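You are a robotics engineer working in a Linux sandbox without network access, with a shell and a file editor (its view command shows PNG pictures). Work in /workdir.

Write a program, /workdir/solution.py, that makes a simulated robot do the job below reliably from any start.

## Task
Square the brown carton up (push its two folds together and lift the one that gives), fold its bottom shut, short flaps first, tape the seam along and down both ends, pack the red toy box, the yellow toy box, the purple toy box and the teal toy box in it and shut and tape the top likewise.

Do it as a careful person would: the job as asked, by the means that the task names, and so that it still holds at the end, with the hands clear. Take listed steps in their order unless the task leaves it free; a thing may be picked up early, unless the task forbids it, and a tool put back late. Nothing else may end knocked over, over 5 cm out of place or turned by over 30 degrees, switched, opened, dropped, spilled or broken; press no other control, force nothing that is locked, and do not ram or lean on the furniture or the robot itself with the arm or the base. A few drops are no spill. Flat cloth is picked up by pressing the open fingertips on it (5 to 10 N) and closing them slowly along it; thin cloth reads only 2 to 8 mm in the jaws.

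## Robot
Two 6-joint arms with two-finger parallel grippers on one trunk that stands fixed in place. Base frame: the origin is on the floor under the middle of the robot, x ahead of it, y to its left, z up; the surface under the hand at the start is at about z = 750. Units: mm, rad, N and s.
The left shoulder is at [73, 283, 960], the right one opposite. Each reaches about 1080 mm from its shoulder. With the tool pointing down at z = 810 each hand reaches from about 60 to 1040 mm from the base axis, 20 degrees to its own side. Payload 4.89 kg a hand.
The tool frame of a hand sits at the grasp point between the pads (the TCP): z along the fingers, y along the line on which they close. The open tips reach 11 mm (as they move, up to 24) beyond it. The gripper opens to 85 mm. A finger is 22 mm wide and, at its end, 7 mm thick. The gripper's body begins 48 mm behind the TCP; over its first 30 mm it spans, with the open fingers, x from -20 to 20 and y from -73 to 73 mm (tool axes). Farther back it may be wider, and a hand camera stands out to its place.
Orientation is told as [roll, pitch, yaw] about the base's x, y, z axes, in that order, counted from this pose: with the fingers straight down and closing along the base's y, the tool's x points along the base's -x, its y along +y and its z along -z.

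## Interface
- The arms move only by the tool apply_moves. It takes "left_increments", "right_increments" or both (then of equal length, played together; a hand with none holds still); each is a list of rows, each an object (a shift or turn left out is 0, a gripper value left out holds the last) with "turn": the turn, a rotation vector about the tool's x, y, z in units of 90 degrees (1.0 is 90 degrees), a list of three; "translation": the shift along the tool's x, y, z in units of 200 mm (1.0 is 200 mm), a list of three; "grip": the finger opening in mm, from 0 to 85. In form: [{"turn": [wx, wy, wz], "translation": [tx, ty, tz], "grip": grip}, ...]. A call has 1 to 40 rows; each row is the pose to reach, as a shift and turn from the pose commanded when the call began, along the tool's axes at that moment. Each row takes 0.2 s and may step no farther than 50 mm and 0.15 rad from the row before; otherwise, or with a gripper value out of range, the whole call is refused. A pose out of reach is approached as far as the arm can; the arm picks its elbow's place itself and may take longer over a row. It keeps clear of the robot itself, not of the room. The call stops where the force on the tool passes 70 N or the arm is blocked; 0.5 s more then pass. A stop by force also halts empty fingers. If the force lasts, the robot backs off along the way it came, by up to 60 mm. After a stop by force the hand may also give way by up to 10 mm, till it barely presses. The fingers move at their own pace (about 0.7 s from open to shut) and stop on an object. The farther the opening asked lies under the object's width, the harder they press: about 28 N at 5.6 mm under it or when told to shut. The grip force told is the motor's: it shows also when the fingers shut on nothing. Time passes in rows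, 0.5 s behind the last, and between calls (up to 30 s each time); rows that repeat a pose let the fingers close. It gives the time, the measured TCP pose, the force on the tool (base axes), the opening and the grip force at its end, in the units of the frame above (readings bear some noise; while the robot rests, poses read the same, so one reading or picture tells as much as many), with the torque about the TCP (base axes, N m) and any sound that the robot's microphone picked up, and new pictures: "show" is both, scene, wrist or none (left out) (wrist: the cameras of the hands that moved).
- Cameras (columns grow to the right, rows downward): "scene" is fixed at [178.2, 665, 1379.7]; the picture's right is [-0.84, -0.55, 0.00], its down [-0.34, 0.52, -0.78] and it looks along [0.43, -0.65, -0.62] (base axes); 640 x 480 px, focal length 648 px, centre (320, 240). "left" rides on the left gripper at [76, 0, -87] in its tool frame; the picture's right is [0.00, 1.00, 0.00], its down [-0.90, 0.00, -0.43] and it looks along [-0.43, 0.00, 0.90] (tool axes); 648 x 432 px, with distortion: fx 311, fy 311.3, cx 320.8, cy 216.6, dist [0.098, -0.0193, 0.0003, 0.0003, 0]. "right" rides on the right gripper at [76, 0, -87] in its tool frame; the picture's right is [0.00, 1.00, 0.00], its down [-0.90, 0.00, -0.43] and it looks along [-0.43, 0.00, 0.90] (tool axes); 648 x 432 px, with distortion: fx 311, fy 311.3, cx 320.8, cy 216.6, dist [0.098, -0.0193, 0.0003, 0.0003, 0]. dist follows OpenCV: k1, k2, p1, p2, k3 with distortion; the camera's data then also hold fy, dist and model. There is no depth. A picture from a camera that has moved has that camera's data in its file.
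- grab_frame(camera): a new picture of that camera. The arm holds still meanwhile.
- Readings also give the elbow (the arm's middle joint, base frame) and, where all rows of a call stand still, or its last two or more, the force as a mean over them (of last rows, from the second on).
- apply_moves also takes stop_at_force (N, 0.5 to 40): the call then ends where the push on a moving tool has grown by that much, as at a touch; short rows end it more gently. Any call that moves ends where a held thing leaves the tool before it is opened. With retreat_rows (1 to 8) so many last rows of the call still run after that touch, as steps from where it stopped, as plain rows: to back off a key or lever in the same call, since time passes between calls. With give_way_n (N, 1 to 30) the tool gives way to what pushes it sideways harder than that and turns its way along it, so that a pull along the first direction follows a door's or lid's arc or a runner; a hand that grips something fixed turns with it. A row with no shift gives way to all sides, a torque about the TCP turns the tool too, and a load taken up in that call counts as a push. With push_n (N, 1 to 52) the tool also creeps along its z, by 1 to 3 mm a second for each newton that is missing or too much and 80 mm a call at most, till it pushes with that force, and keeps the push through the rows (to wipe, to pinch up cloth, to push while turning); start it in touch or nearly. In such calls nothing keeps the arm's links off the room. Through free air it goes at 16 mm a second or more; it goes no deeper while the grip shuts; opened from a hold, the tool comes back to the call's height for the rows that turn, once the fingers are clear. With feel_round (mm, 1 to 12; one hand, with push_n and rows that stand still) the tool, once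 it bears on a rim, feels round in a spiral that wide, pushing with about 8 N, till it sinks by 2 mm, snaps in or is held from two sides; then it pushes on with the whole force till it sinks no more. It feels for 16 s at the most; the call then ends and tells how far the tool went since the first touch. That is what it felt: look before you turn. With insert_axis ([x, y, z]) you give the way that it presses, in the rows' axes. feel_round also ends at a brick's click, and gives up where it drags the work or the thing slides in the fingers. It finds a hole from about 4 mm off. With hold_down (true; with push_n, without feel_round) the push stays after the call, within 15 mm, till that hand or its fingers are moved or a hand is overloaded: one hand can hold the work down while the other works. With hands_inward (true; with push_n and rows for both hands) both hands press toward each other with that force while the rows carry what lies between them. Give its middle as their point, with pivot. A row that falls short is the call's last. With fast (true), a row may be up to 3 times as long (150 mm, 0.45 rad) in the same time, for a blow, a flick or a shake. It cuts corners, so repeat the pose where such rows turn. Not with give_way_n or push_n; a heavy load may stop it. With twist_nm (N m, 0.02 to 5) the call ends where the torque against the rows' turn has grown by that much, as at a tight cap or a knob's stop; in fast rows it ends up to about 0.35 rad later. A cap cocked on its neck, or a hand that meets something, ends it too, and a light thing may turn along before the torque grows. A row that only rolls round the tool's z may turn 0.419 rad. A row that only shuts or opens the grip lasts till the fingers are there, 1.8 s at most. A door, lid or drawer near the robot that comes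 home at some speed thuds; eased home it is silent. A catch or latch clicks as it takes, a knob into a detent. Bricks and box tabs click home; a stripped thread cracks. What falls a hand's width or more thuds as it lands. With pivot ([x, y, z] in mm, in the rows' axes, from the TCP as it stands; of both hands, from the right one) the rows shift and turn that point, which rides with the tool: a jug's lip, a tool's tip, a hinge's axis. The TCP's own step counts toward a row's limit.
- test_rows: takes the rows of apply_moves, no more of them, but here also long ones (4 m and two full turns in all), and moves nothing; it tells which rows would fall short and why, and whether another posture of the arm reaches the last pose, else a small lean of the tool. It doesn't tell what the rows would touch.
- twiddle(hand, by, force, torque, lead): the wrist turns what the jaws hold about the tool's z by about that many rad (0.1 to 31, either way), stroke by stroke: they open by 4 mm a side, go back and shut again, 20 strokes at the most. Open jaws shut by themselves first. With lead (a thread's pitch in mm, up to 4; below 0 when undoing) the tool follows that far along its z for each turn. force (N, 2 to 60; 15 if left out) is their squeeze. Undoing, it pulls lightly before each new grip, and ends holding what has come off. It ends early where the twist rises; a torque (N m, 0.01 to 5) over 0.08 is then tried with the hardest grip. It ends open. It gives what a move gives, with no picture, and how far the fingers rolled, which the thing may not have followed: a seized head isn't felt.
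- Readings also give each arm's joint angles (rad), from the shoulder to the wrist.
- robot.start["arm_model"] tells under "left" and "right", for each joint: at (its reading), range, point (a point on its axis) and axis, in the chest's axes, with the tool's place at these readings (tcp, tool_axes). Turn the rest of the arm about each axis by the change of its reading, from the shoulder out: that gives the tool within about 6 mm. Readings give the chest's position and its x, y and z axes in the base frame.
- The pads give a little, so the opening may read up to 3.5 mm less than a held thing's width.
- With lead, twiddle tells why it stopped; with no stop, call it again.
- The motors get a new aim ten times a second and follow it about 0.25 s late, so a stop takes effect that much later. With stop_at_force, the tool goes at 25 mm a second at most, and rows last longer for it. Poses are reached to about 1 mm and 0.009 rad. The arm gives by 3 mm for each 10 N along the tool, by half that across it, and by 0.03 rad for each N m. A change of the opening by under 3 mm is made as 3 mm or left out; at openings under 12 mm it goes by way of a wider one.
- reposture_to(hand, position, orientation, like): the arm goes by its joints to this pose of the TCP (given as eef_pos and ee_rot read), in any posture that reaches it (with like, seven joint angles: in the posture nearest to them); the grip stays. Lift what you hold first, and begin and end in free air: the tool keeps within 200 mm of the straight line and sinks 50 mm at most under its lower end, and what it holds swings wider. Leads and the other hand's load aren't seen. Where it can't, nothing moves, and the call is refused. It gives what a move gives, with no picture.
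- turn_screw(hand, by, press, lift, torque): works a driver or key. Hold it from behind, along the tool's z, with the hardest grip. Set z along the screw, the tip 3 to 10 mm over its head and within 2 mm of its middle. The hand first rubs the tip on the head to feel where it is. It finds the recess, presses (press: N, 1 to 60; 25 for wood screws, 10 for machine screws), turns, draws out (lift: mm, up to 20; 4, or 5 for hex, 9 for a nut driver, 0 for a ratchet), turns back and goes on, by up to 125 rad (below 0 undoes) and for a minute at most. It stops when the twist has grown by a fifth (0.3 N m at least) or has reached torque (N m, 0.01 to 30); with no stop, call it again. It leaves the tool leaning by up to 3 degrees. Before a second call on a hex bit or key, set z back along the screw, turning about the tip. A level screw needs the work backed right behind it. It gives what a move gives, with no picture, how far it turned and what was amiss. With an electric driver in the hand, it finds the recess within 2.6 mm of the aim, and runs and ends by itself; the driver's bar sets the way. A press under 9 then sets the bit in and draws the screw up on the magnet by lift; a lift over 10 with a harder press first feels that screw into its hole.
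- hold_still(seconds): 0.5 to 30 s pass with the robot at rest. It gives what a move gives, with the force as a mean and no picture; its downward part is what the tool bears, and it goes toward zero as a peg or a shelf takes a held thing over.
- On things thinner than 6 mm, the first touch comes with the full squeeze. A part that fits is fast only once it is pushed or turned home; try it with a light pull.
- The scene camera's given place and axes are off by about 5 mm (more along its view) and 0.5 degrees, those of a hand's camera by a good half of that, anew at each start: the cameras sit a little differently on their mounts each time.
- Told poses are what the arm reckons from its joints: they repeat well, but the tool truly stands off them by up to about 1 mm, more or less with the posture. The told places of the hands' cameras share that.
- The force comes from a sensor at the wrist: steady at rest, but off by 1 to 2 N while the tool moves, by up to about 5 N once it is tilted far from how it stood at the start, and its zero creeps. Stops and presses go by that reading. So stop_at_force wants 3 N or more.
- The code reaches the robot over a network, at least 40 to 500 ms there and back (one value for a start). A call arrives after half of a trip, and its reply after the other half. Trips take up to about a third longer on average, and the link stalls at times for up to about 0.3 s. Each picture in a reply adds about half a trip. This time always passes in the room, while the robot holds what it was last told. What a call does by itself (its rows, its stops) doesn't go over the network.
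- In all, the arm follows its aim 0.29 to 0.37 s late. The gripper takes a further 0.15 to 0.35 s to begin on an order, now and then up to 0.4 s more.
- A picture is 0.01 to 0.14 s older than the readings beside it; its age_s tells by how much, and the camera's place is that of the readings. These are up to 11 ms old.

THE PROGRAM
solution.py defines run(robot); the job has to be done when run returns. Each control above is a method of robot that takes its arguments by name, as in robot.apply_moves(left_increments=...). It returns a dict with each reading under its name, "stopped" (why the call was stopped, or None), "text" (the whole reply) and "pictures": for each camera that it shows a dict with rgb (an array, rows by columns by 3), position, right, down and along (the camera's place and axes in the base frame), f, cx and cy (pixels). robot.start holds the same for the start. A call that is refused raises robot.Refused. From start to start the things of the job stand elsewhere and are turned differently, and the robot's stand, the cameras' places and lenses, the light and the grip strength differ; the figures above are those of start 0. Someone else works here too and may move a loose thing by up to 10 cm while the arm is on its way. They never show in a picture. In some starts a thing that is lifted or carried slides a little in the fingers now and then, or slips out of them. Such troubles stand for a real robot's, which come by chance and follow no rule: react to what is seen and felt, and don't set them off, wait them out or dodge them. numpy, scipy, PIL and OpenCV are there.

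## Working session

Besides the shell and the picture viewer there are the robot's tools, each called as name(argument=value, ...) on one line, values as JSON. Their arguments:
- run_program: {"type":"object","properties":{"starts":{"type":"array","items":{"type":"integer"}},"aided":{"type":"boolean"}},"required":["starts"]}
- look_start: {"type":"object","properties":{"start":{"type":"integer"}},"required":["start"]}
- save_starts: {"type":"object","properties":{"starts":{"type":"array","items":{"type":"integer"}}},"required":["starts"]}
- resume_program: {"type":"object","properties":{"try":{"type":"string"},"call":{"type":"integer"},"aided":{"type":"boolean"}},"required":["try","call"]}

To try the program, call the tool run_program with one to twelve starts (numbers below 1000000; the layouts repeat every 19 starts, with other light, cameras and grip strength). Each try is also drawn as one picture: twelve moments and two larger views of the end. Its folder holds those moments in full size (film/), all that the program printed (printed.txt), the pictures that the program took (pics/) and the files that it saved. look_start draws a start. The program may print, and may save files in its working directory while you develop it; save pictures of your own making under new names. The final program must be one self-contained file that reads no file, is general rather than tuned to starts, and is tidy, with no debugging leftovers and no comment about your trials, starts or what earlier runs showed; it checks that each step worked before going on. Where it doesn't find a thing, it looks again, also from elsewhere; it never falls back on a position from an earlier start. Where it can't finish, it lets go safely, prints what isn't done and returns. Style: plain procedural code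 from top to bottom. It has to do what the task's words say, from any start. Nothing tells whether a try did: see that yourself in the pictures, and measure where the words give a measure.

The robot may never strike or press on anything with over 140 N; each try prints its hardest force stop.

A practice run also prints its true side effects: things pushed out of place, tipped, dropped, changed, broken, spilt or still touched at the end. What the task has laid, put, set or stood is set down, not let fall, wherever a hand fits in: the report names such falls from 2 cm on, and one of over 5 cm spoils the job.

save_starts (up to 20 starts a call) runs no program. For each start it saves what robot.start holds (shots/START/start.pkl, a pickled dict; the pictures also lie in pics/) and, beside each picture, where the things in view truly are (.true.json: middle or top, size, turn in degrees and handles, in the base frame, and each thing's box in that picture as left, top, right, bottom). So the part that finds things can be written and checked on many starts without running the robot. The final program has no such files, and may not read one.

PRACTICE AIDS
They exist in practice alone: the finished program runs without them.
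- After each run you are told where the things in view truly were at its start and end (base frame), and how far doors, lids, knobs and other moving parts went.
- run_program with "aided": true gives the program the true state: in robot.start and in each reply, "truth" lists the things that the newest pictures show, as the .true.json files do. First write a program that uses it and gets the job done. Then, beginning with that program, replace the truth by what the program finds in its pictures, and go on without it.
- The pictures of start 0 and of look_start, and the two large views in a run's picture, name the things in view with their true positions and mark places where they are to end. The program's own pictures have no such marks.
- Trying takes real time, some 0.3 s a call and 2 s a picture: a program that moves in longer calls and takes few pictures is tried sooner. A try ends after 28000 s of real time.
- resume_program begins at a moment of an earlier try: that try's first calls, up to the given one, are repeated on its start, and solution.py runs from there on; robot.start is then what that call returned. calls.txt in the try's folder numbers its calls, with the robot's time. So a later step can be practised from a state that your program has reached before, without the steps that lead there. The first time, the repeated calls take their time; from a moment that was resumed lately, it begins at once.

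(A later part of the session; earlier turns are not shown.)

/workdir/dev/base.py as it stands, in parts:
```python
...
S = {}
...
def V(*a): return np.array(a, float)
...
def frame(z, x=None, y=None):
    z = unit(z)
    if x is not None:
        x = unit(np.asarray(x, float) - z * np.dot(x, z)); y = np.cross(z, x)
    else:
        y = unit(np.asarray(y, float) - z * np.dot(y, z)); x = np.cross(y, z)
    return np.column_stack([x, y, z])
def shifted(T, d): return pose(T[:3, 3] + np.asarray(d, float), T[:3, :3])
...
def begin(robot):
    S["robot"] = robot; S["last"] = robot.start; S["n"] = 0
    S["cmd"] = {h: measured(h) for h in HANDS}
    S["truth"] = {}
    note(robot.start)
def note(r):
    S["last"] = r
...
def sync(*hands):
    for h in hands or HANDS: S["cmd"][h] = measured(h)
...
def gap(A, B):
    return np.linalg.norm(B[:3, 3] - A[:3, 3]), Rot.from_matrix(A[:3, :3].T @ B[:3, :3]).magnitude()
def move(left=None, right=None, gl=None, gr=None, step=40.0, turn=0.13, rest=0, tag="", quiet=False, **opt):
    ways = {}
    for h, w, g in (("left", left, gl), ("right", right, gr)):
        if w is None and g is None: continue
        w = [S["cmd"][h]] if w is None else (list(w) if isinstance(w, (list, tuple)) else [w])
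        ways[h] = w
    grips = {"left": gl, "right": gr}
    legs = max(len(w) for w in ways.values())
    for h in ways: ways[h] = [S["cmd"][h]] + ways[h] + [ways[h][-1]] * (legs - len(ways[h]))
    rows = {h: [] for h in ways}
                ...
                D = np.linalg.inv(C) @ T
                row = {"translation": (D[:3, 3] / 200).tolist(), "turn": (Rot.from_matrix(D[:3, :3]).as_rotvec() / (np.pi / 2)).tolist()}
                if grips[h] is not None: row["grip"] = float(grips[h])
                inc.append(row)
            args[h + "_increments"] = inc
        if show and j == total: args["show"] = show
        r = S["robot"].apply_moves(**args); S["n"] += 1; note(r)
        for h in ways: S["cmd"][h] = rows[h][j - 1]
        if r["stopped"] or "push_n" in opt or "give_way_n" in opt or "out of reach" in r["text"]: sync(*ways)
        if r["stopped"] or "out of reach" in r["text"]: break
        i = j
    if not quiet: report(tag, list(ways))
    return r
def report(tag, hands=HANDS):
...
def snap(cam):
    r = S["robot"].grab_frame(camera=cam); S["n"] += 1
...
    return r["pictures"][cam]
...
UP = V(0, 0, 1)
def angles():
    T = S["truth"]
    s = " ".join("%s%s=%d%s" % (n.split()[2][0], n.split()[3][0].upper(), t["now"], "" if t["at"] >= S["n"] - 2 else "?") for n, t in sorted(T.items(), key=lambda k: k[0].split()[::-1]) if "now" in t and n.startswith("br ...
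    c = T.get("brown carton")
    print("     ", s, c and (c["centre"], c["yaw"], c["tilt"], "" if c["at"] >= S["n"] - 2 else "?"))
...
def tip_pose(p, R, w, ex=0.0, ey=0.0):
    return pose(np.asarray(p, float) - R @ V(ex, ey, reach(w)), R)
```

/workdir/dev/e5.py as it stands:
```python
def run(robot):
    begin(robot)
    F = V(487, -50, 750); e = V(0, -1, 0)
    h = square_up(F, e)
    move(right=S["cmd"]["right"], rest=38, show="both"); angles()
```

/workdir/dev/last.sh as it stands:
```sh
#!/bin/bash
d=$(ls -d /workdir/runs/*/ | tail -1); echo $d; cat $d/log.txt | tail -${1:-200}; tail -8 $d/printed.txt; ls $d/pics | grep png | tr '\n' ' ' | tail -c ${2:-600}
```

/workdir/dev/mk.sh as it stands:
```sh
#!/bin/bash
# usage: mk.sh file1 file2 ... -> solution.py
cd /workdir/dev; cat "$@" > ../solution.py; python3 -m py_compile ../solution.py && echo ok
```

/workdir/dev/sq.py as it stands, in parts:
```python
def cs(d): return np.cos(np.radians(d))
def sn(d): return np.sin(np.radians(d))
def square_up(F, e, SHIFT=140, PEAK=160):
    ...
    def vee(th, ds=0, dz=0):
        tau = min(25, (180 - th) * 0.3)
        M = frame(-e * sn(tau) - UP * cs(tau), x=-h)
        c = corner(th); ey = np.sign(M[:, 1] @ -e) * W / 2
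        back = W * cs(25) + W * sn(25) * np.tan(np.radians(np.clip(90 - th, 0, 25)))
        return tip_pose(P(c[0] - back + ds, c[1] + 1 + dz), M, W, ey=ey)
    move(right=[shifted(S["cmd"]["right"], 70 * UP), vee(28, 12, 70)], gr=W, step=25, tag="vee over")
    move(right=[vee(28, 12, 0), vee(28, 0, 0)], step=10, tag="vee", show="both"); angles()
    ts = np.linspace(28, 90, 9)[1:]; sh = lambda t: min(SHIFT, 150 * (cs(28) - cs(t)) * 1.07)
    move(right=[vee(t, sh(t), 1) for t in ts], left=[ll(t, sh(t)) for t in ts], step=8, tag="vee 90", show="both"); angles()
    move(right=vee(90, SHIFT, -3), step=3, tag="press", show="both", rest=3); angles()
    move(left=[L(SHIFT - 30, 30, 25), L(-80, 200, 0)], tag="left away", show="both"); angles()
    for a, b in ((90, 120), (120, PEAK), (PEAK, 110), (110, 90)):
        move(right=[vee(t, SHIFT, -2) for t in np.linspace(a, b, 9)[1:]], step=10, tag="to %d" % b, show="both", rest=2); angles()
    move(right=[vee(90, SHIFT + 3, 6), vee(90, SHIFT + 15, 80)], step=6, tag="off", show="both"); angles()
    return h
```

```bash
cd /workdir/dev; python3 - <<'E'
s=open('base.py').read()
a=s.index('        if r["stopped"] or "push_n" in opt'); b=s.index('        i = j\n')
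s=s[:a]+'''        why = r["stopped"] or ""
        if "measured one" in why: sync()
        elif why or "push_n" in opt or "give_way_n" in opt or "out of reach" in r["text"]: sync(*ways)
        if "left the tool" in why and not carry:
            report(tag + " (cont)", list(ways))
            i += min(j - i - 1, int(why.split("row ")[1].split()[0].strip(":")) - 1)
            S["again"] = S.get("again", 0) + 1
            for h in ways:
                if gap(S["cmd"][h], rows[h][i])[0] > 48 or gap(S["cmd"][h], rows[h][i])[1] > 0.145: i = max(0, i - 1)
            continue
        if why or "out of reach" in r["text"]: break
'''+s[b:]
s=s.replace('tag="", quiet=False, **opt):\n    ways = {}','tag="", quiet=False, carry=False, **opt):\n    ways = {}')
open('base.py','w').write(s)
s=open('sq.py').read()
s=s.replace('''move(left=[L(SHIFT - 30, 30, 25), L(-80, 200, 0)], tag''','''move(right=vee(90, SHIFT, -3), left=[L(SHIFT - 30, 30, 25), L(-80, 200, 0)], tag''')
open('sq.py','w').write(s)
E
./mk.sh base.py sq.py e5.py
```

```text
ok
```

run_program(starts=[1], aided=true)

```text
start 1: the program ran to its end; ended at 73 s after 19 calls; force stops 1, the hardest at 83 N; side effects: none; picture: runs/011_start1/film.png
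truly, at the start (base frame, mm): brown carton middle [487.0, -160.0, 752.0], turned -90.0 degrees; red toy box middle [440.0, 224.0, 770.0], turned -95.0 degrees; brown carton inside top [442.0, -160.0, 828.0], turned -90.0 degrees; yellow toy box middle [604.0, 19.0, 770.0], turned 106.0 degrees; purple toy box middle [596.0, 206.0, 770.0], turned 90.0 degrees; teal toy box middle [382.0, 90.0, 770.0], turned 116.0 degrees; leaflet middle [821.0, -235.0, 883.0], turned -90.0 degrees; brown carton back top flap middle [576.0, -310.0, 761.0], turned to 0.0 degrees (shut 90.0, open 0.0); brown carton back wall middle [487.0, -310.0, 761.0], turned to 178.0 degrees (shut 90.0, open 0.0); brown carton front top flap middle [576.0, -160.0, 752.0], turned to 0.0 degrees (shut 90.0, open 0.0); brown carton left top flap middle [572.0, -125.0, 758.0], turned to 0.0 degrees (shut 90.0, open 0.0); brown carton back bottom flap middle [398.0, -310.0, 761.0], turned to 0.0 degrees (shut 90.0, open 0.0); brown carton left wall middle [487.0, -125.0, 758.0], turned to 2.0 degrees (shut 90.0, open 0.0); red tape gun middle [516.0, -571.0, 779.0], turned 10.0 degrees; brown carton front bottom flap middle [398.0, -160.0, 752.0], turned to 0.0 degrees (shut 90.0, open 0.0); brown carton left bottom flap middle [402.0, -125.0, 758.0], turned to 0.0 degrees (shut 90.0, open 0.0)
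truly, at the end (base frame, mm): brown carton middle [488.0, -279.0, 752.0], turned -90.0 degrees; red toy box middle [440.0, 224.0, 770.0], turned -95.0 degrees; yellow toy box middle [604.0, 19.0, 770.0], turned 106.0 degrees; purple toy box middle [596.0, 206.0, 770.0], turned 90.0 degrees; teal toy box middle [382.0, 90.0, 770.0], turned 116.0 degrees; brown carton back wall middle [488.0, -276.0, 905.0], turned to 88.7 degrees (shut 90.0, open 0.0); brown carton right wall middle [488.0, -389.0, 829.0], turned to 91.3 degrees (shut 90.0, open 0.0); brown carton back bottom flap middle [399.0, -276.0, 905.0], turned to 0.0 degrees (shut 90.0, open 0.0); brown carton right bottom flap middle [404.0, -389.0, 829.0], turned to -0.0 degrees (shut 90.0, open 0.0); brown carton back top flap middle [577.0, -275.0, 905.0], turned to 0.0 degrees (shut 90.0, open 0.0); brown carton right top flap middle [573.0, -389.0, 829.0], turned to -0.0 degrees (shut 90.0, open 0.0); brown carton left wall middle [488.0, -165.0, 829.0], turned to 91.3 degrees (shut 90.0, open 0.0); brown carton left top flap middle [573.0, -165.0, 829.0], turned to -0.0 degrees (shut 90.0, open 0.0); brown carton left bottom flap middle [403.0, -166.0, 829.0], turned to -0.0 degrees (shut 90.0, open 0.0); red tape gun middle [516.0, -571.0, 779.0], turned 10.0 degrees; brown carton front bottom flap middle [399.0, -279.0, 752.0], turned to 0.1 degrees (shut 90.0, open 0.0)
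truly, parts that move: brown carton back top flap turns from 90 (shut) to 0 (open) degrees: 0 at the start, 0 to 0 on the way, 0 at the end; brown carton back wall turns from 90 (shut) to 0 (open) degrees: 178 at the start, 45 to 178 on the way, 88.7 at the end; brown carton front top flap turns from 90 (shut) to 0 (open) degrees: 0 at the start, 0 to 0.1 on the way, 0.1 at the end; brown carton left top flap turns from 90 (shut) to 0 (open) degrees: 0 at the start, 0 to 0 on the way, -0 at the end; brown carton back bottom flap turns from 90 (shut) to 0 (open) degrees: 0 at the start, 0 to 0 on the way, 0 at the end; brown carton left wall turns from 90 (shut) to 0 (open) degrees: 2 at the start, 2 to 135 on the way, 91.3 at the end; brown carton front bottom flap turns from 90 (shut) to 0 (open) degrees: 0 at the start, 0 to 0.1 on the way, 0.1 at the end; brown carton left bottom flap turns from 90 (shut) to 0 (open) degrees: 0 at the start, 0 to 0 on the way, -0 at the end
```

```bash
/workdir/dev/last.sh 20 100 | cut -c1-200
```

```text
/workdir/runs/011_start1/
#9 t=35.0 vee 90 | L 487,-167,777 e1.9/0.5 F0.3,3.4,0.5 w0.0 | R 488,-400,916 e2.5/0.5 F-0.9,-2.6,6.6 w47.9
      bB=0 fB=0 lB=0 rB=0 bT=0 fT=0 lT=0 rT=0 bW=88 lW=91 rW=91 ([488.0, -300.0, 755.0], -90.0, 2, '')
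#10 t=37.4 press | R 488,-400,916 e6.5/0.5 F-2.2,-2.3,16.3 w47.5
      bB=0 fB=0 lB=0 rB=0 bT=0 fT=0 lT=0 rT=0 bW=88 lW=91 rW=91 ([488.0, -300.0, 755.0], -90.0, 2, '')
#11 t=40.1 left away | L 487,41,974 e0.4/0.3 F-0.3,0.1,-0.3 w0.0 | R 488,-400,916 e5.4/0.8 F-2.2,-1.6,13.9 w46.7
      bB=0 fB=0 lB=0 rB=0 bT=0 fT=0 lT=0 rT=0 bW=89 lW=90 rW=90 ([488.0, -299.0, 752.0], -90.0, 0, '')
#12 t=43.1 to 120 (cont) | R 487,-323,895 e0.0/0.0 F-1.3,-0.5,1.8 w45.6 STOP: stopped in row 10 (right hand): the held thing left the tool; the commanded pose is now the measured one
#13 t=44.5 to 120 | R 487,-323,895 e0.8/0.3 F-0.5,-0.7,1.5 w45.6
      bB=0 fB=0 lB=0 rB=0 bT=0 fT=0 lT=0 rT=0 bW=56 lW=123 rW=123 ([488.0, -296.0, 752.0], -90.0, 0, '')
#14 t=49.6 to 160 | R 492,-268,871 e0.0/0.0 F-1.7,-5.3,21.4 w60.4 STOP: stopped in row 16 (right hand): the force on the tool passed its limit at 83 N (the readings are from after the stop); the comma
      bB=0 fB=0 lB=0 rB=0 bT=0 fT=0? lT=0 rT=0 bW=45 lW=135 rW=135 ([493.0, -272.0, 752.0], -90.0, 0, '')
#15 t=53.0 to 110 (cont) | R 485,-300,876 e0.0/0.0 F-0.7,-1.2,0.7 w46.7 STOP: stopped in row 12 (right hand): the held thing left the tool; the commanded pose is now the measured one TXT: stops so far
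#16 t=56.0 to 110 | R 487,-346,905 e1.3/0.3 F-1.1,0.8,2.6 w45.6 TXT: stops so far: 1, the hardest at 83 N
      bB=0 fB=0 lB=0 rB=0 bT=0 fT=0? lT=0 rT=0 bW=66 lW=113 rW=113 ([488.0, -279.0, 752.0], -90.0, 0, '')
#17 t=59.2 to 90 | R 487,-399,915 e4.1/0.6 F-2.1,0.2,9.1 w46.4 TXT: stops so far: 1, the hardest at 83 N
      bB=0 fB=0 lB=0 rB=0 bT=0 fT=0? lT=0 rT=0 bW=86 lW=93 rW=93 ([488.0, -279.0, 752.0], -90.0, 0, '')
#18 t=63.5 off | R 487,-414,993 e0.5/0.3 F-0.3,-0.1,-0.9 w45.2 TXT: stops so far: 1, the hardest at 83 N
      bB=0 fB=0 lB=0 rB=0 bT=0 fT=0? lT=0 rT=0 bW=88 lW=91 rW=91 ([488.0, -279.0, 752.0], -90.0, 0, '')
#19 t=72.5  | R 487,-414,993 e0.5/0.3 F-0.4,-0.4,-0.9 w45.2 TXT: stops so far: 1, the hardest at 83 N
      bB=0 fB=0 lB=0 rB=0 bT=0 fT=0? lT=0 rT=0 bW=88 lW=91 rW=91 ([488.0, -279.0, 752.0], -90.0, 0, '')
g 017_scene.png 018_right.png 018_scene.png 019_right.png 019_scene.png 020_right.png 020_scene.png 
```

```bash
cd /workdir/dev; cat > e6.py <<'E'
def run(robot):
    begin(robot)
    e = V(0, -1, 0); h = np.cross(UP, e); W = 45
    S["cmd"]["right"] = shifted(S["cmd"]["right"], -4.5 * UP)
    def vee(th, dz=0):
        c0 = S["truth"]["brown carton"]["centre"]; F = V(488, c0[1] + 110, 750)
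        tau = 25
        M = frame(-e * sn(tau) - UP * cs(tau), x=-h)
        c = V(220 + 150 * cs(th), 6 + 150 * sn(th)); ey = np.sign(M[:, 1] @ -e) * W / 2
        back = W * cs(25) + W * sn(25) * np.tan(np.radians(np.clip(90 - th, 0, 25)))
        return tip_pose(F + e * (c[0] - back + 1) + UP * (c[1] + dz), M, W, ey=ey)
    snap("scene"); snap("right"); angles()
    th = 90
    for peak, wait in ((112, 0), (112, 25), (122, 0), (122, 25), (130, 0), (130, 25)):
        move(right=[vee(t, -4 if t < 110 else -1) for t in np.linspace(th, peak, 9)], step=10, tag="to %d wait %d" % (peak, wait), show="both", rest=2); angles()
        if wait: note(robot.hold_still(seconds=wait)); S["n"] += 1; report("held", ["right"])
        move(right=[vee(t, 3) for t in np.linspace(peak, 50, 14)], step=10, tag="back", show="both", rest=2); angles()
        th = min(90, S["truth"]["brown carton left wall"]["now"])
        move(right=[vee(50, 50), shifted(vee(th, 30), 10 * e), shifted(vee(th, 3), 10 * e), vee(th, 3)], quiet=True)
E
./mk.sh base.py sq.py e6.py
```

```text
ok
```

resume_program(try="011_start1", call=11, aided=true)

```text
start 1: the program ran to its end; ended at 188 s after 25 calls; force stops 0; side effects: toy carton back is still touched; picture: runs/012_start1/film.png
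truly, at the start (base frame, mm): brown carton middle [487.0, -160.0, 752.0], turned -90.0 degrees; red toy box middle [440.0, 224.0, 770.0], turned -95.0 degrees; brown carton inside top [442.0, -160.0, 828.0], turned -90.0 degrees; yellow toy box middle [604.0, 19.0, 770.0], turned 106.0 degrees; purple toy box middle [596.0, 206.0, 770.0], turned 90.0 degrees; teal toy box middle [382.0, 90.0, 770.0], turned 116.0 degrees; leaflet middle [821.0, -235.0, 883.0], turned -90.0 degrees; brown carton back top flap middle [576.0, -310.0, 761.0], turned to 0.0 degrees (shut 90.0, open 0.0); brown carton back wall middle [487.0, -310.0, 761.0], turned to 178.0 degrees (shut 90.0, open 0.0); brown carton front top flap middle [576.0, -160.0, 752.0], turned to 0.0 degrees (shut 90.0, open 0.0); brown carton left top flap middle [572.0, -125.0, 758.0], turned to 0.0 degrees (shut 90.0, open 0.0); brown carton back bottom flap middle [398.0, -310.0, 761.0], turned to 0.0 degrees (shut 90.0, open 0.0); brown carton left wall middle [487.0, -125.0, 758.0], turned to 2.0 degrees (shut 90.0, open 0.0); red tape gun middle [516.0, -571.0, 779.0], turned 10.0 degrees; brown carton front bottom flap middle [398.0, -160.0, 752.0], turned to 0.0 degrees (shut 90.0, open 0.0); brown carton left bottom flap middle [402.0, -125.0, 758.0], turned to 0.0 degrees (shut 90.0, open 0.0)
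truly, at the end (base frame, mm): brown carton middle [491.0, 122.0, 752.0], turned -91.0 degrees; red toy box middle [458.0, 286.0, 770.0], turned -135.0 degrees; brown carton inside top [446.0, 123.0, 828.0], turned -91.0 degrees; yellow toy box middle [623.0, 253.0, 770.0], turned 88.0 degrees; purple toy box middle [600.0, 306.0, 770.0], turned 88.0 degrees; teal toy box middle [376.0, 259.0, 770.0], turned 90.0 degrees; brown carton back wall middle [488.0, 2.0, 845.0], turned to 143.3 degrees (shut 90.0, open 0.0); brown carton right wall middle [487.0, -50.0, 797.0], turned to 36.7 degrees (shut 90.0, open 0.0); brown carton back top flap middle [577.0, 0.0, 845.0], turned to 0.0 degrees (shut 90.0, open 0.0); brown carton right bottom flap middle [402.0, -48.0, 797.0], turned to -0.0 degrees (shut 90.0, open 0.0); brown carton back bottom flap middle [399.0, 4.0, 845.0], turned to 0.0 degrees (shut 90.0, open 0.0); brown carton left wall middle [492.0, 173.0, 800.0], turned to 36.7 degrees (shut 90.0, open 0.0); brown carton left bottom flap middle [407.0, 174.0, 799.0], turned to 1.6 degrees (shut 90.0, open 0.0); brown carton left top flap middle [577.0, 170.0, 799.0], turned to 1.6 degrees (shut 90.0, open 0.0); brown carton front top flap middle [579.0, 120.0, 752.0], turned to 0.1 degrees (shut 90.0, open 0.0); brown carton front bottom flap middle [402.0, 124.0, 752.0], turned to 0.1 degrees (shut 90.0, open 0.0)
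truly, parts that move: brown carton back top flap turns from 90 (shut) to 0 (open) degrees: 0 at the start, 0 to 0 on the way, 0 at the end; brown carton back wall turns from 90 (shut) to 0 (open) degrees: 178 at the start, 57.8 to 178 on the way, 143.3 at the end; brown carton front top flap turns from 90 (shut) to 0 (open) degrees: 0 at the start, 0 to 0.1 on the way, 0.1 at the end; brown carton left top flap turns from 90 (shut) to 0 (open) degrees: 0 at the start, 0 to 2.5 on the way, 1.6 at the end; brown carton back bottom flap turns from 90 (shut) to 0 (open) degrees: 0 at the start, 0 to 0 on the way, 0 at the end; brown carton left wall turns from 90 (shut) to 0 (open) degrees: 2 at the start, 2 to 122.2 on the way, 36.7 at the end; brown carton front bottom flap turns from 90 (shut) to 0 (open) degrees: 0 at the start, 0 to 0.1 on the way, 0.1 at the end; brown carton left bottom flap turns from 90 (shut) to 0 (open) degrees: 0 at the start, 0 to 1.6 on the way, 1.6 at the end
```

```bash
/workdir/dev/last.sh 60 100 | cut -c1-130 | sed 's/bB=.*bW/bW/'
```

```text
/workdir/runs/012_start1/
      bW=89 lW=90 rW=90 ([488.0, -299.0, 752.0], -90.0, 0, '')
#3 t=44.0 to 112 wait 0 (cont) | R 488,-342,903 e0.0/0.0 F-0.3,-1.4,1.1 w44.8 STOP: stopped in row 10 (right hand): the held thing
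#4 t=45.6 to 112 wait 0 | R 488,-342,905 e1.0/0.3 F-0.8,-1.2,0.6 w44.5
      bW=67 lW=112 rW=112 ([489.0, -293.0, 752.0], -90.0, 0, '')
#5 t=52.6 back | R 488,-480,884 e0.3/0.2 F-1.0,-0.1,-0.1 w44.5
      bW=128 lW=51 rW=51 ([489.0, -251.0, 752.0], -90.0, 0, '')
#7 t=59.6 to 112 wait 25 | R 488,-289,904 e0.3/0.1 F-0.2,-0.9,-0.3 w44.5
      bW=118 lW=61 rW=61 ([487.0, -121.0, 752.0], -90.0, 0, '')
#8 t=85.7 held | R 488,-289,904 e0.3/0.1 F-0.6,-0.9,-0.4 w44.5
#10 t=95.7 back | R 488,-308,884 e0.4/0.1 F-0.5,-0.6,-0.3 w44.5
      bW=122 lW=57 rW=57 ([491.0, -18.0, 752.0], -91.0, 0, '')
#12 t=104.2 to 122 wait 0 | R 487,-16,894 e1.3/0.1 F-0.7,-1.2,2.3 w44.8
      bW=57 lW=122 rW=122 ([488.0, 17.0, 752.0], -91.0, 0, '')
#13 t=111.4 back | R 488,-171,885 e0.7/0.1 F-0.6,-0.6,0.0 w44.5
      bW=128 lW=51 rW=51 ([489.0, 42.0, 752.0], -91.0, 0, '')
#15 t=120.0 to 122 wait 25 | R 490,16,907 e0.0/0.0 F-2.7,-56.4,14.4 w38.8 TXT: right hand out of reach, approached as far as the a
      bW=68 lW=111 rW=111 ([490.0, 74.0, 752.0], -91.0, 0, '')
#16 t=146.1 held | R 490,16,907 e0.1/0.0 F-2.7,-56.0,14.1 w38.8
#17 t=147.2 back | R 490,16,907 e0.0/0.0 F-2.7,-55.9,14.1 w38.8 TXT: right hand out of reach, approached as far as the arm can: ro
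      bW=68 lW=111 rW=111 ([490.0, 74.0, 752.0], -91.0, 0, '')
#19 t=151.7 to 130 wait 0 | R 487,6,910 e0.0/0.0 F-1.8,-41.8,7.2 w42.2 TXT: right hand out of reach, approached as far as the arm 
      bW=126 lW=54 rW=54 ([490.0, 118.0, 752.0], -91.0, 0, '')
#20 t=153.1 back | R 487,6,909 e0.0/0.0 F-1.7,-42.1,7.5 w42.2 TXT: right hand out of reach, approached as far as the arm can: row 
      bW=126 lW=54 rW=54 ([490.0, 118.0, 752.0], -91.0, 0, '')
#22 t=158.4 to 130 wait 25 | R 488,7,904 e0.0/0.0 F0.2,-41.9,-9.2 w40.7 TXT: right hand out of reach, approached as far as the arm
      bW=138 lW=41 rW=41 ([490.0, 121.0, 752.0], -91.0, 0, '')
#23 t=184.5 held | R 488,7,904 e0.1/0.1 F0.0,-41.6,-9.4 w40.7
#24 t=185.6 back | R 488,7,904 e0.0/0.0 F0.3,-41.8,-9.3 w40.7 TXT: right hand out of reach, approached as far as the arm can: row 
      bW=138 lW=41 rW=41 ([490.0, 121.0, 752.0], -91.0, 0, '')
g 039_scene.png 040_right.png 040_scene.png 042_right.png 042_scene.png 045_right.png 045_scene.png 
```

```bash
cd /workdir/dev; ls; cat base.py; cat sq.py; cat e5.py; cat e6.py; cat mk.sh last.sh
```

```text
base.py
e1.py
e2.py
e3.py
e4.py
e5.py
e6.py
last.sh
mk.sh
model.py
mont.py
p1.py
sq.py
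vis.py
import numpy as np, cv2, json, os, sys, time
from scipy.spatial.transform import Rotation as Rot
np.set_printoptions(precision=1, suppress=True, linewidth=200)
R0 = np.diag([-1.0, 1.0, -1.0])
HANDS = ("left", "right")
S = {}
import builtins
def print(*a):
    with open("log.txt", "a") as f: builtins.print(*a, file=f)
def V(*a): return np.array(a, float)
def unit(v):
    v = np.asarray(v, float); return v / np.linalg.norm(v)
def rot(axis, deg): return Rot.from_rotvec(unit(axis) * np.radians(deg)).as_matrix()
def pose(p, R):
    T = np.eye(4); T[:3, :3] = R; T[:3, 3] = p; return T
def frame(z, x=None, y=None):
    z = unit(z)
    if x is not None:
        x = unit(np.asarray(x, float) - z * np.dot(x, z)); y = np.cross(z, x)
    else:
        y = unit(np.asarray(y, float) - z * np.dot(y, z)); x = np.cross(y, z)
    return np.column_stack([x, y, z])
def shifted(T, d): return pose(T[:3, 3] + np.asarray(d, float), T[:3, :3])
def about(T, point, axis, deg):
    R = rot(axis, deg); return pose(point + R @ (T[:3, 3] - point), R @ T[:3, :3])
def measured(hand, r=None):
    r = r or S["last"]
    return pose(r[hand + "_eef_pos"], Rot.from_euler("xyz", r[hand + "_ee_rot"]).as_matrix() @ R0)
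def force(hand): return np.array(S["last"][hand + "_contact_force"], float)
def begin(robot):
    S["robot"] = robot; S["last"] = robot.start; S["n"] = 0
    S["cmd"] = {h: measured(h) for h in HANDS}
    S["truth"] = {}
    note(robot.start)
def note(r):
    S["last"] = r
    for t in r.get("truth") or []: S["truth"][t["name"]] = dict(t, at=S["n"])
def sync(*hands):
    for h in hands or HANDS: S["cmd"][h] = measured(h)
def blend(A, B, t):
    w = Rot.from_matrix(A[:3, :3].T @ B[:3, :3]).as_rotvec()
    return pose(A[:3, 3] + t * (B[:3, 3] - A[:3, 3]), A[:3, :3] @ Rot.from_rotvec(t * w).as_matrix())
def gap(A, B):
    return np.linalg.norm(B[:3, 3] - A[:3, 3]), Rot.from_matrix(A[:3, :3].T @ B[:3, :3]).magnitude()
def move(left=None, right=None, gl=None, gr=None, step=40.0, turn=0.13, rest=0, tag="", quiet=False, carry=False, **opt):
    ways = {}
    for h, w, g in (("left", left, gl), ("right", right, gr)):
        if w is None and g is None: continue
        w = [S["cmd"][h]] if w is None else (list(w) if isinstance(w, (list, tuple)) else [w])
        ways[h] = w
    grips = {"left": gl, "right": gr}
    legs = max(len(w) for w in ways.values())
    for h in ways: ways[h] = [S["cmd"][h]] + ways[h] + [ways[h][-1]] * (legs - len(ways[h]))
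    rows = {h: [] for h in ways}
    for k in range(legs):
        n = 1
        for h in ways:
            d, a = gap(ways[h][k], ways[h][k + 1]); n = max(n, int(np.ceil(d / step - 1e-6)), int(np.ceil(a / turn - 1e-6)))
        for h in ways: rows[h] += [blend(ways[h][k], ways[h][k + 1], (i + 1) / n) for i in range(n)]
    for h in ways: rows[h] += [rows[h][-1]] * rest
    total = len(next(iter(rows.values())))
    show = opt.pop("show", None)
    i = 0
    while i < total:
        j = min(total, i + 40)
        for h in ways:
            for k in range(i, j):
                if gap(S["cmd"][h], rows[h][k])[1] > 2.9: j = k; break
        args = dict(opt)
        for h in ways:
            C = S["cmd"][h]; inc = []
            for T in rows[h][i:j]:
                D = np.linalg.inv(C) @ T
                row = {"translation": (D[:3, 3] / 200).tolist(), "turn": (Rot.from_matrix(D[:3, :3]).as_rotvec() / (np.pi / 2)).tolist()}
                if grips[h] is not None: row["grip"] = float(grips[h])
                inc.append(row)
            args[h + "_increments"] = inc
        if show and j == total: args["show"] = show
        r = S["robot"].apply_moves(**args); S["n"] += 1; note(r)
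        for h in ways: S["cmd"][h] = rows[h][j - 1]
        why = r["stopped"] or ""
        if "measured one" in why: sync()
        elif why or "push_n" in opt or "give_way_n" in opt or "out of reach" in r["text"]: sync(*ways)
        if "left the tool" in why and not carry:
            report(tag + " (cont)", list(ways))
            i += min(j - i - 1, int(why.split("row ")[1].split()[0].strip(":")) - 1)
            S["again"] = S.get("again", 0) + 1
            for h in ways:
                if gap(S["cmd"][h], rows[h][i])[0] > 48 or gap(S["cmd"][h], rows[h][i])[1] > 0.145: i = max(0, i - 1)
            continue
        if why or "out of reach" in r["text"]: break
        i = j
    if not quiet: report(tag, list(ways))
    return r
def report(tag, hands=HANDS):
    r = S["last"]
    s = "#%d t=%.1f %s" % (S["n"], r["time"], tag)
    for h in hands:
        M = measured(h); d, a = gap(M, S["cmd"][h])
        f = lambda v, p="%.0f": ",".join(p % x for x in v)
        s += " | %s %s e%.1f/%.1f F%s w%.1f" % (h[0].upper(), f(M[:3, 3]), d, np.degrees(a), f(force(h), "%.1f"), r[h + "_grip_width"])
    if r["stopped"]: s += " STOP: " + str(r["stopped"]).replace("the force on the tool changed by as much as was asked","touch").split("; the commanded pose now")[0][:150]
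    known = ("time", "left_", "right_", "chest", "pictures", "truth", "left joints", "right joints", "stopped in")
    extra = [l for l in r["text"].split("\n") if l and not l.startswith(known)]
    if extra: s += " TXT: " + " / ".join(extra)[:400]
    print(s)
def snap(cam):
    r = S["robot"].grab_frame(camera=cam); S["n"] += 1
    for t in r.get("truth") or []: S["truth"][t["name"]] = dict(t, at=S["n"])
    return r["pictures"][cam]
CAM_R = np.column_stack([[0, 1, 0], [-0.9023, 0, -0.4311], [-0.4311, 0, 0.9023]])
CAM_P = V(76, 0, -87)
def view_pose(eye, target, right):
    C = pose(eye, frame(np.asarray(target, float) - np.asarray(eye, float), x=right))
    return C @ np.linalg.inv(pose(CAM_P, CAM_R))
def down(p, yaw=0.0): return pose(p, rot([0, 0, 1], yaw) @ R0)
def tprint(*keys):
    for n, t in S["truth"].items():
        if not keys or any(k in n for k in keys):
            print("   ", n, {k: v for k, v in t.items() if k in ("centre", "top", "yaw", "tilt", "now", "pivot", "axis", "size")})
UP = V(0, 0, 1)
def angles():
    T = S["truth"]
    s = " ".join("%s%s=%d%s" % (n.split()[2][0], n.split()[3][0].upper(), t["now"], "" if t["at"] >= S["n"] - 2 else "?") for n, t in sorted(T.items(), key=lambda k: k[0].split()[::-1]) if "now" in t and n.startswith("brown"))
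    c = T.get("brown carton")
    print("     ", s, c and (c["centre"], c["yaw"], c["tilt"], "" if c["at"] >= S["n"] - 2 else "?"))
def reach(w): return np.sqrt(57.0 ** 2 - (w / 2 - 6) ** 2) - 32.8
def tip_pose(p, R, w, ex=0.0, ey=0.0):
    return pose(np.asarray(p, float) - R @ V(ex, ey, reach(w)), R)
def cs(d): return np.cos(np.radians(d))
def sn(d): return np.sin(np.radians(d))
def square_up(F, e, SHIFT=140, PEAK=160):
    """F: left fold on the table, e: toward the right fold."""
    h = np.cross(UP, e)
    def lean(d, deg): return frame(d * sn(deg) - UP * cs(deg), x=-d)
    P = lambda s, z: F + e * s + UP * z
    L = lambda s, z, l=0: tip_pose(P(s, z), lean(e, l), 0, ex=-11)
    def R(s, z, l=0):
        M = lean(-e, l); return pose(P(s, z) - M @ V(-11, 0, 24 - 5), M)
    def corner(th): return V(220 + 150 * cs(th), 2 + 150 * sn(th))
    def fold(th, squeeze, tilt=0):
        v = corner(th); d = np.linalg.norm(v) + 2 - squeeze; ph = np.degrees(np.arctan2(v[1], v[0])) + tilt
        return R(-1 + d * cs(ph), 3 + d * sn(ph), -ph)
    move(left=L(-8, 150), right=R(378, 150), gl=0, gr=0, tag="over")
    move(left=L(-8, 20), right=R(378, 25), tag="down")
    move(left=[L(-8, 2), L(-1, 2)], right=[R(378, 7), R(365, 7)], step=5, tag="in")
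    move(right=[fold(2, 8, 4), fold(2, 20, 8.5), fold(2, 22, 10), fold(45, 0)], step=4, tag="pop", show="scene"); angles()
    def ll(th, s=0):
        l = max(0, th - 65); return L(-1 + s, 2 + 22 * sn(l), l)
    ts = np.linspace(45, 90, 7)[1:]
    move(right=[fold(t, 0) for t in ts], left=[ll(t) for t in ts], step=12, tag="crease", show="scene"); angles()
    ts = (80, 70, 60, 50, 40, 28)
    move(right=[fold(t, 0) for t in ts] + [shifted(fold(28, 0), 6 * e)], left=[ll(t) for t in ts], step=15, tag="back", show="scene"); angles()
    W = 45
    def vee(th, ds=0, dz=0):
        tau = min(25, (180 - th) * 0.3)
        M = frame(-e * sn(tau) - UP * cs(tau), x=-h)
        c = corner(th); ey = np.sign(M[:, 1] @ -e) * W / 2
        back = W * cs(25) + W * sn(25) * np.tan(np.radians(np.clip(90 - th, 0, 25)))
        return tip_pose(P(c[0] - back + ds, c[1] + 1 + dz), M, W, ey=ey)
    move(right=[shifted(S["cmd"]["right"], 70 * UP), vee(28, 12, 70)], gr=W, step=25, tag="vee over")
    move(right=[vee(28, 12, 0), vee(28, 0, 0)], step=10, tag="vee", show="both"); angles()
    ts = np.linspace(28, 90, 9)[1:]; sh = lambda t: min(SHIFT, 150 * (cs(28) - cs(t)) * 1.07)
    move(right=[vee(t, sh(t), 1) for t in ts], left=[ll(t, sh(t)) for t in ts], step=8, tag="vee 90", show="both"); angles()
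    move(right=vee(90, SHIFT, -3), step=3, tag="press", show="both", rest=3); angles()
    move(right=vee(90, SHIFT, -3), left=[L(SHIFT - 30, 30, 25), L(-80, 200, 0)], tag="left away", show="both"); angles()
    for a, b in ((90, 120), (120, PEAK), (PEAK, 110), (110, 90)):
        move(right=[vee(t, SHIFT, -2) for t in np.linspace(a, b, 9)[1:]], step=10, tag="to %d" % b, show="both", rest=2); angles()
    move(right=[vee(90, SHIFT + 3, 6), vee(90, SHIFT + 15, 80)], step=6, tag="off", show="both"); angles()
    return h
def run(robot):
    begin(robot)
    F = V(487, -50, 750); e = V(0, -1, 0)
    h = square_up(F, e)
    move(right=S["cmd"]["right"], rest=38, show="both"); angles()
def run(robot):
    begin(robot)
    e = V(0, -1, 0); h = np.cross(UP, e); W = 45
    S["cmd"]["right"] = shifted(S["cmd"]["right"], -4.5 * UP)
    def vee(th, dz=0):
        c0 = S["truth"]["brown carton"]["centre"]; F = V(488, c0[1] + 110, 750)
        tau = 25
        M = frame(-e * sn(tau) - UP * cs(tau), x=-h)
        c = V(220 + 150 * cs(th), 6 + 150 * sn(th)); ey = np.sign(M[:, 1] @ -e) * W / 2
        back = W * cs(25) + W * sn(25) * np.tan(np.radians(np.clip(90 - th, 0, 25)))
        return tip_pose(F + e * (c[0] - back + 1) + UP * (c[1] + dz), M, W, ey=ey)
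    snap("scene"); snap("right"); angles()
    th = 90
    for peak, wait in ((112, 0), (112, 25), (122, 0), (122, 25), (130, 0), (130, 25)):
        move(right=[vee(t, -4 if t < 110 else -1) for t in np.linspace(th, peak, 9)], step=10, tag="to %d wait %d" % (peak, wait), show="both", rest=2); angles()
        if wait: note(robot.hold_still(seconds=wait)); S["n"] += 1; report("held", ["right"])
        move(right=[vee(t, 3) for t in np.linspace(peak, 50, 14)], step=10, tag="back", show="both", rest=2); angles()
        th = min(90, S["truth"]["brown carton left wall"]["now"])
        move(right=[vee(50, 50), shifted(vee(th, 30), 10 * e), shifted(vee(th, 3), 10 * e), vee(th, 3)], quiet=True)
#!/bin/bash
# usage: mk.sh file1 file2 ... -> solution.py
cd /workdir/dev; cat "$@" > ../solution.py; python3 -m py_compile ../solution.py && echo ok
#!/bin/bash
d=$(ls -d /workdir/runs/*/ | tail -1); echo $d; cat $d/log.txt | tail -${1:-200}; tail -8 $d/printed.txt; ls $d/pics | grep png | tr '\n' ' ' | tail -c ${2:-600}
```

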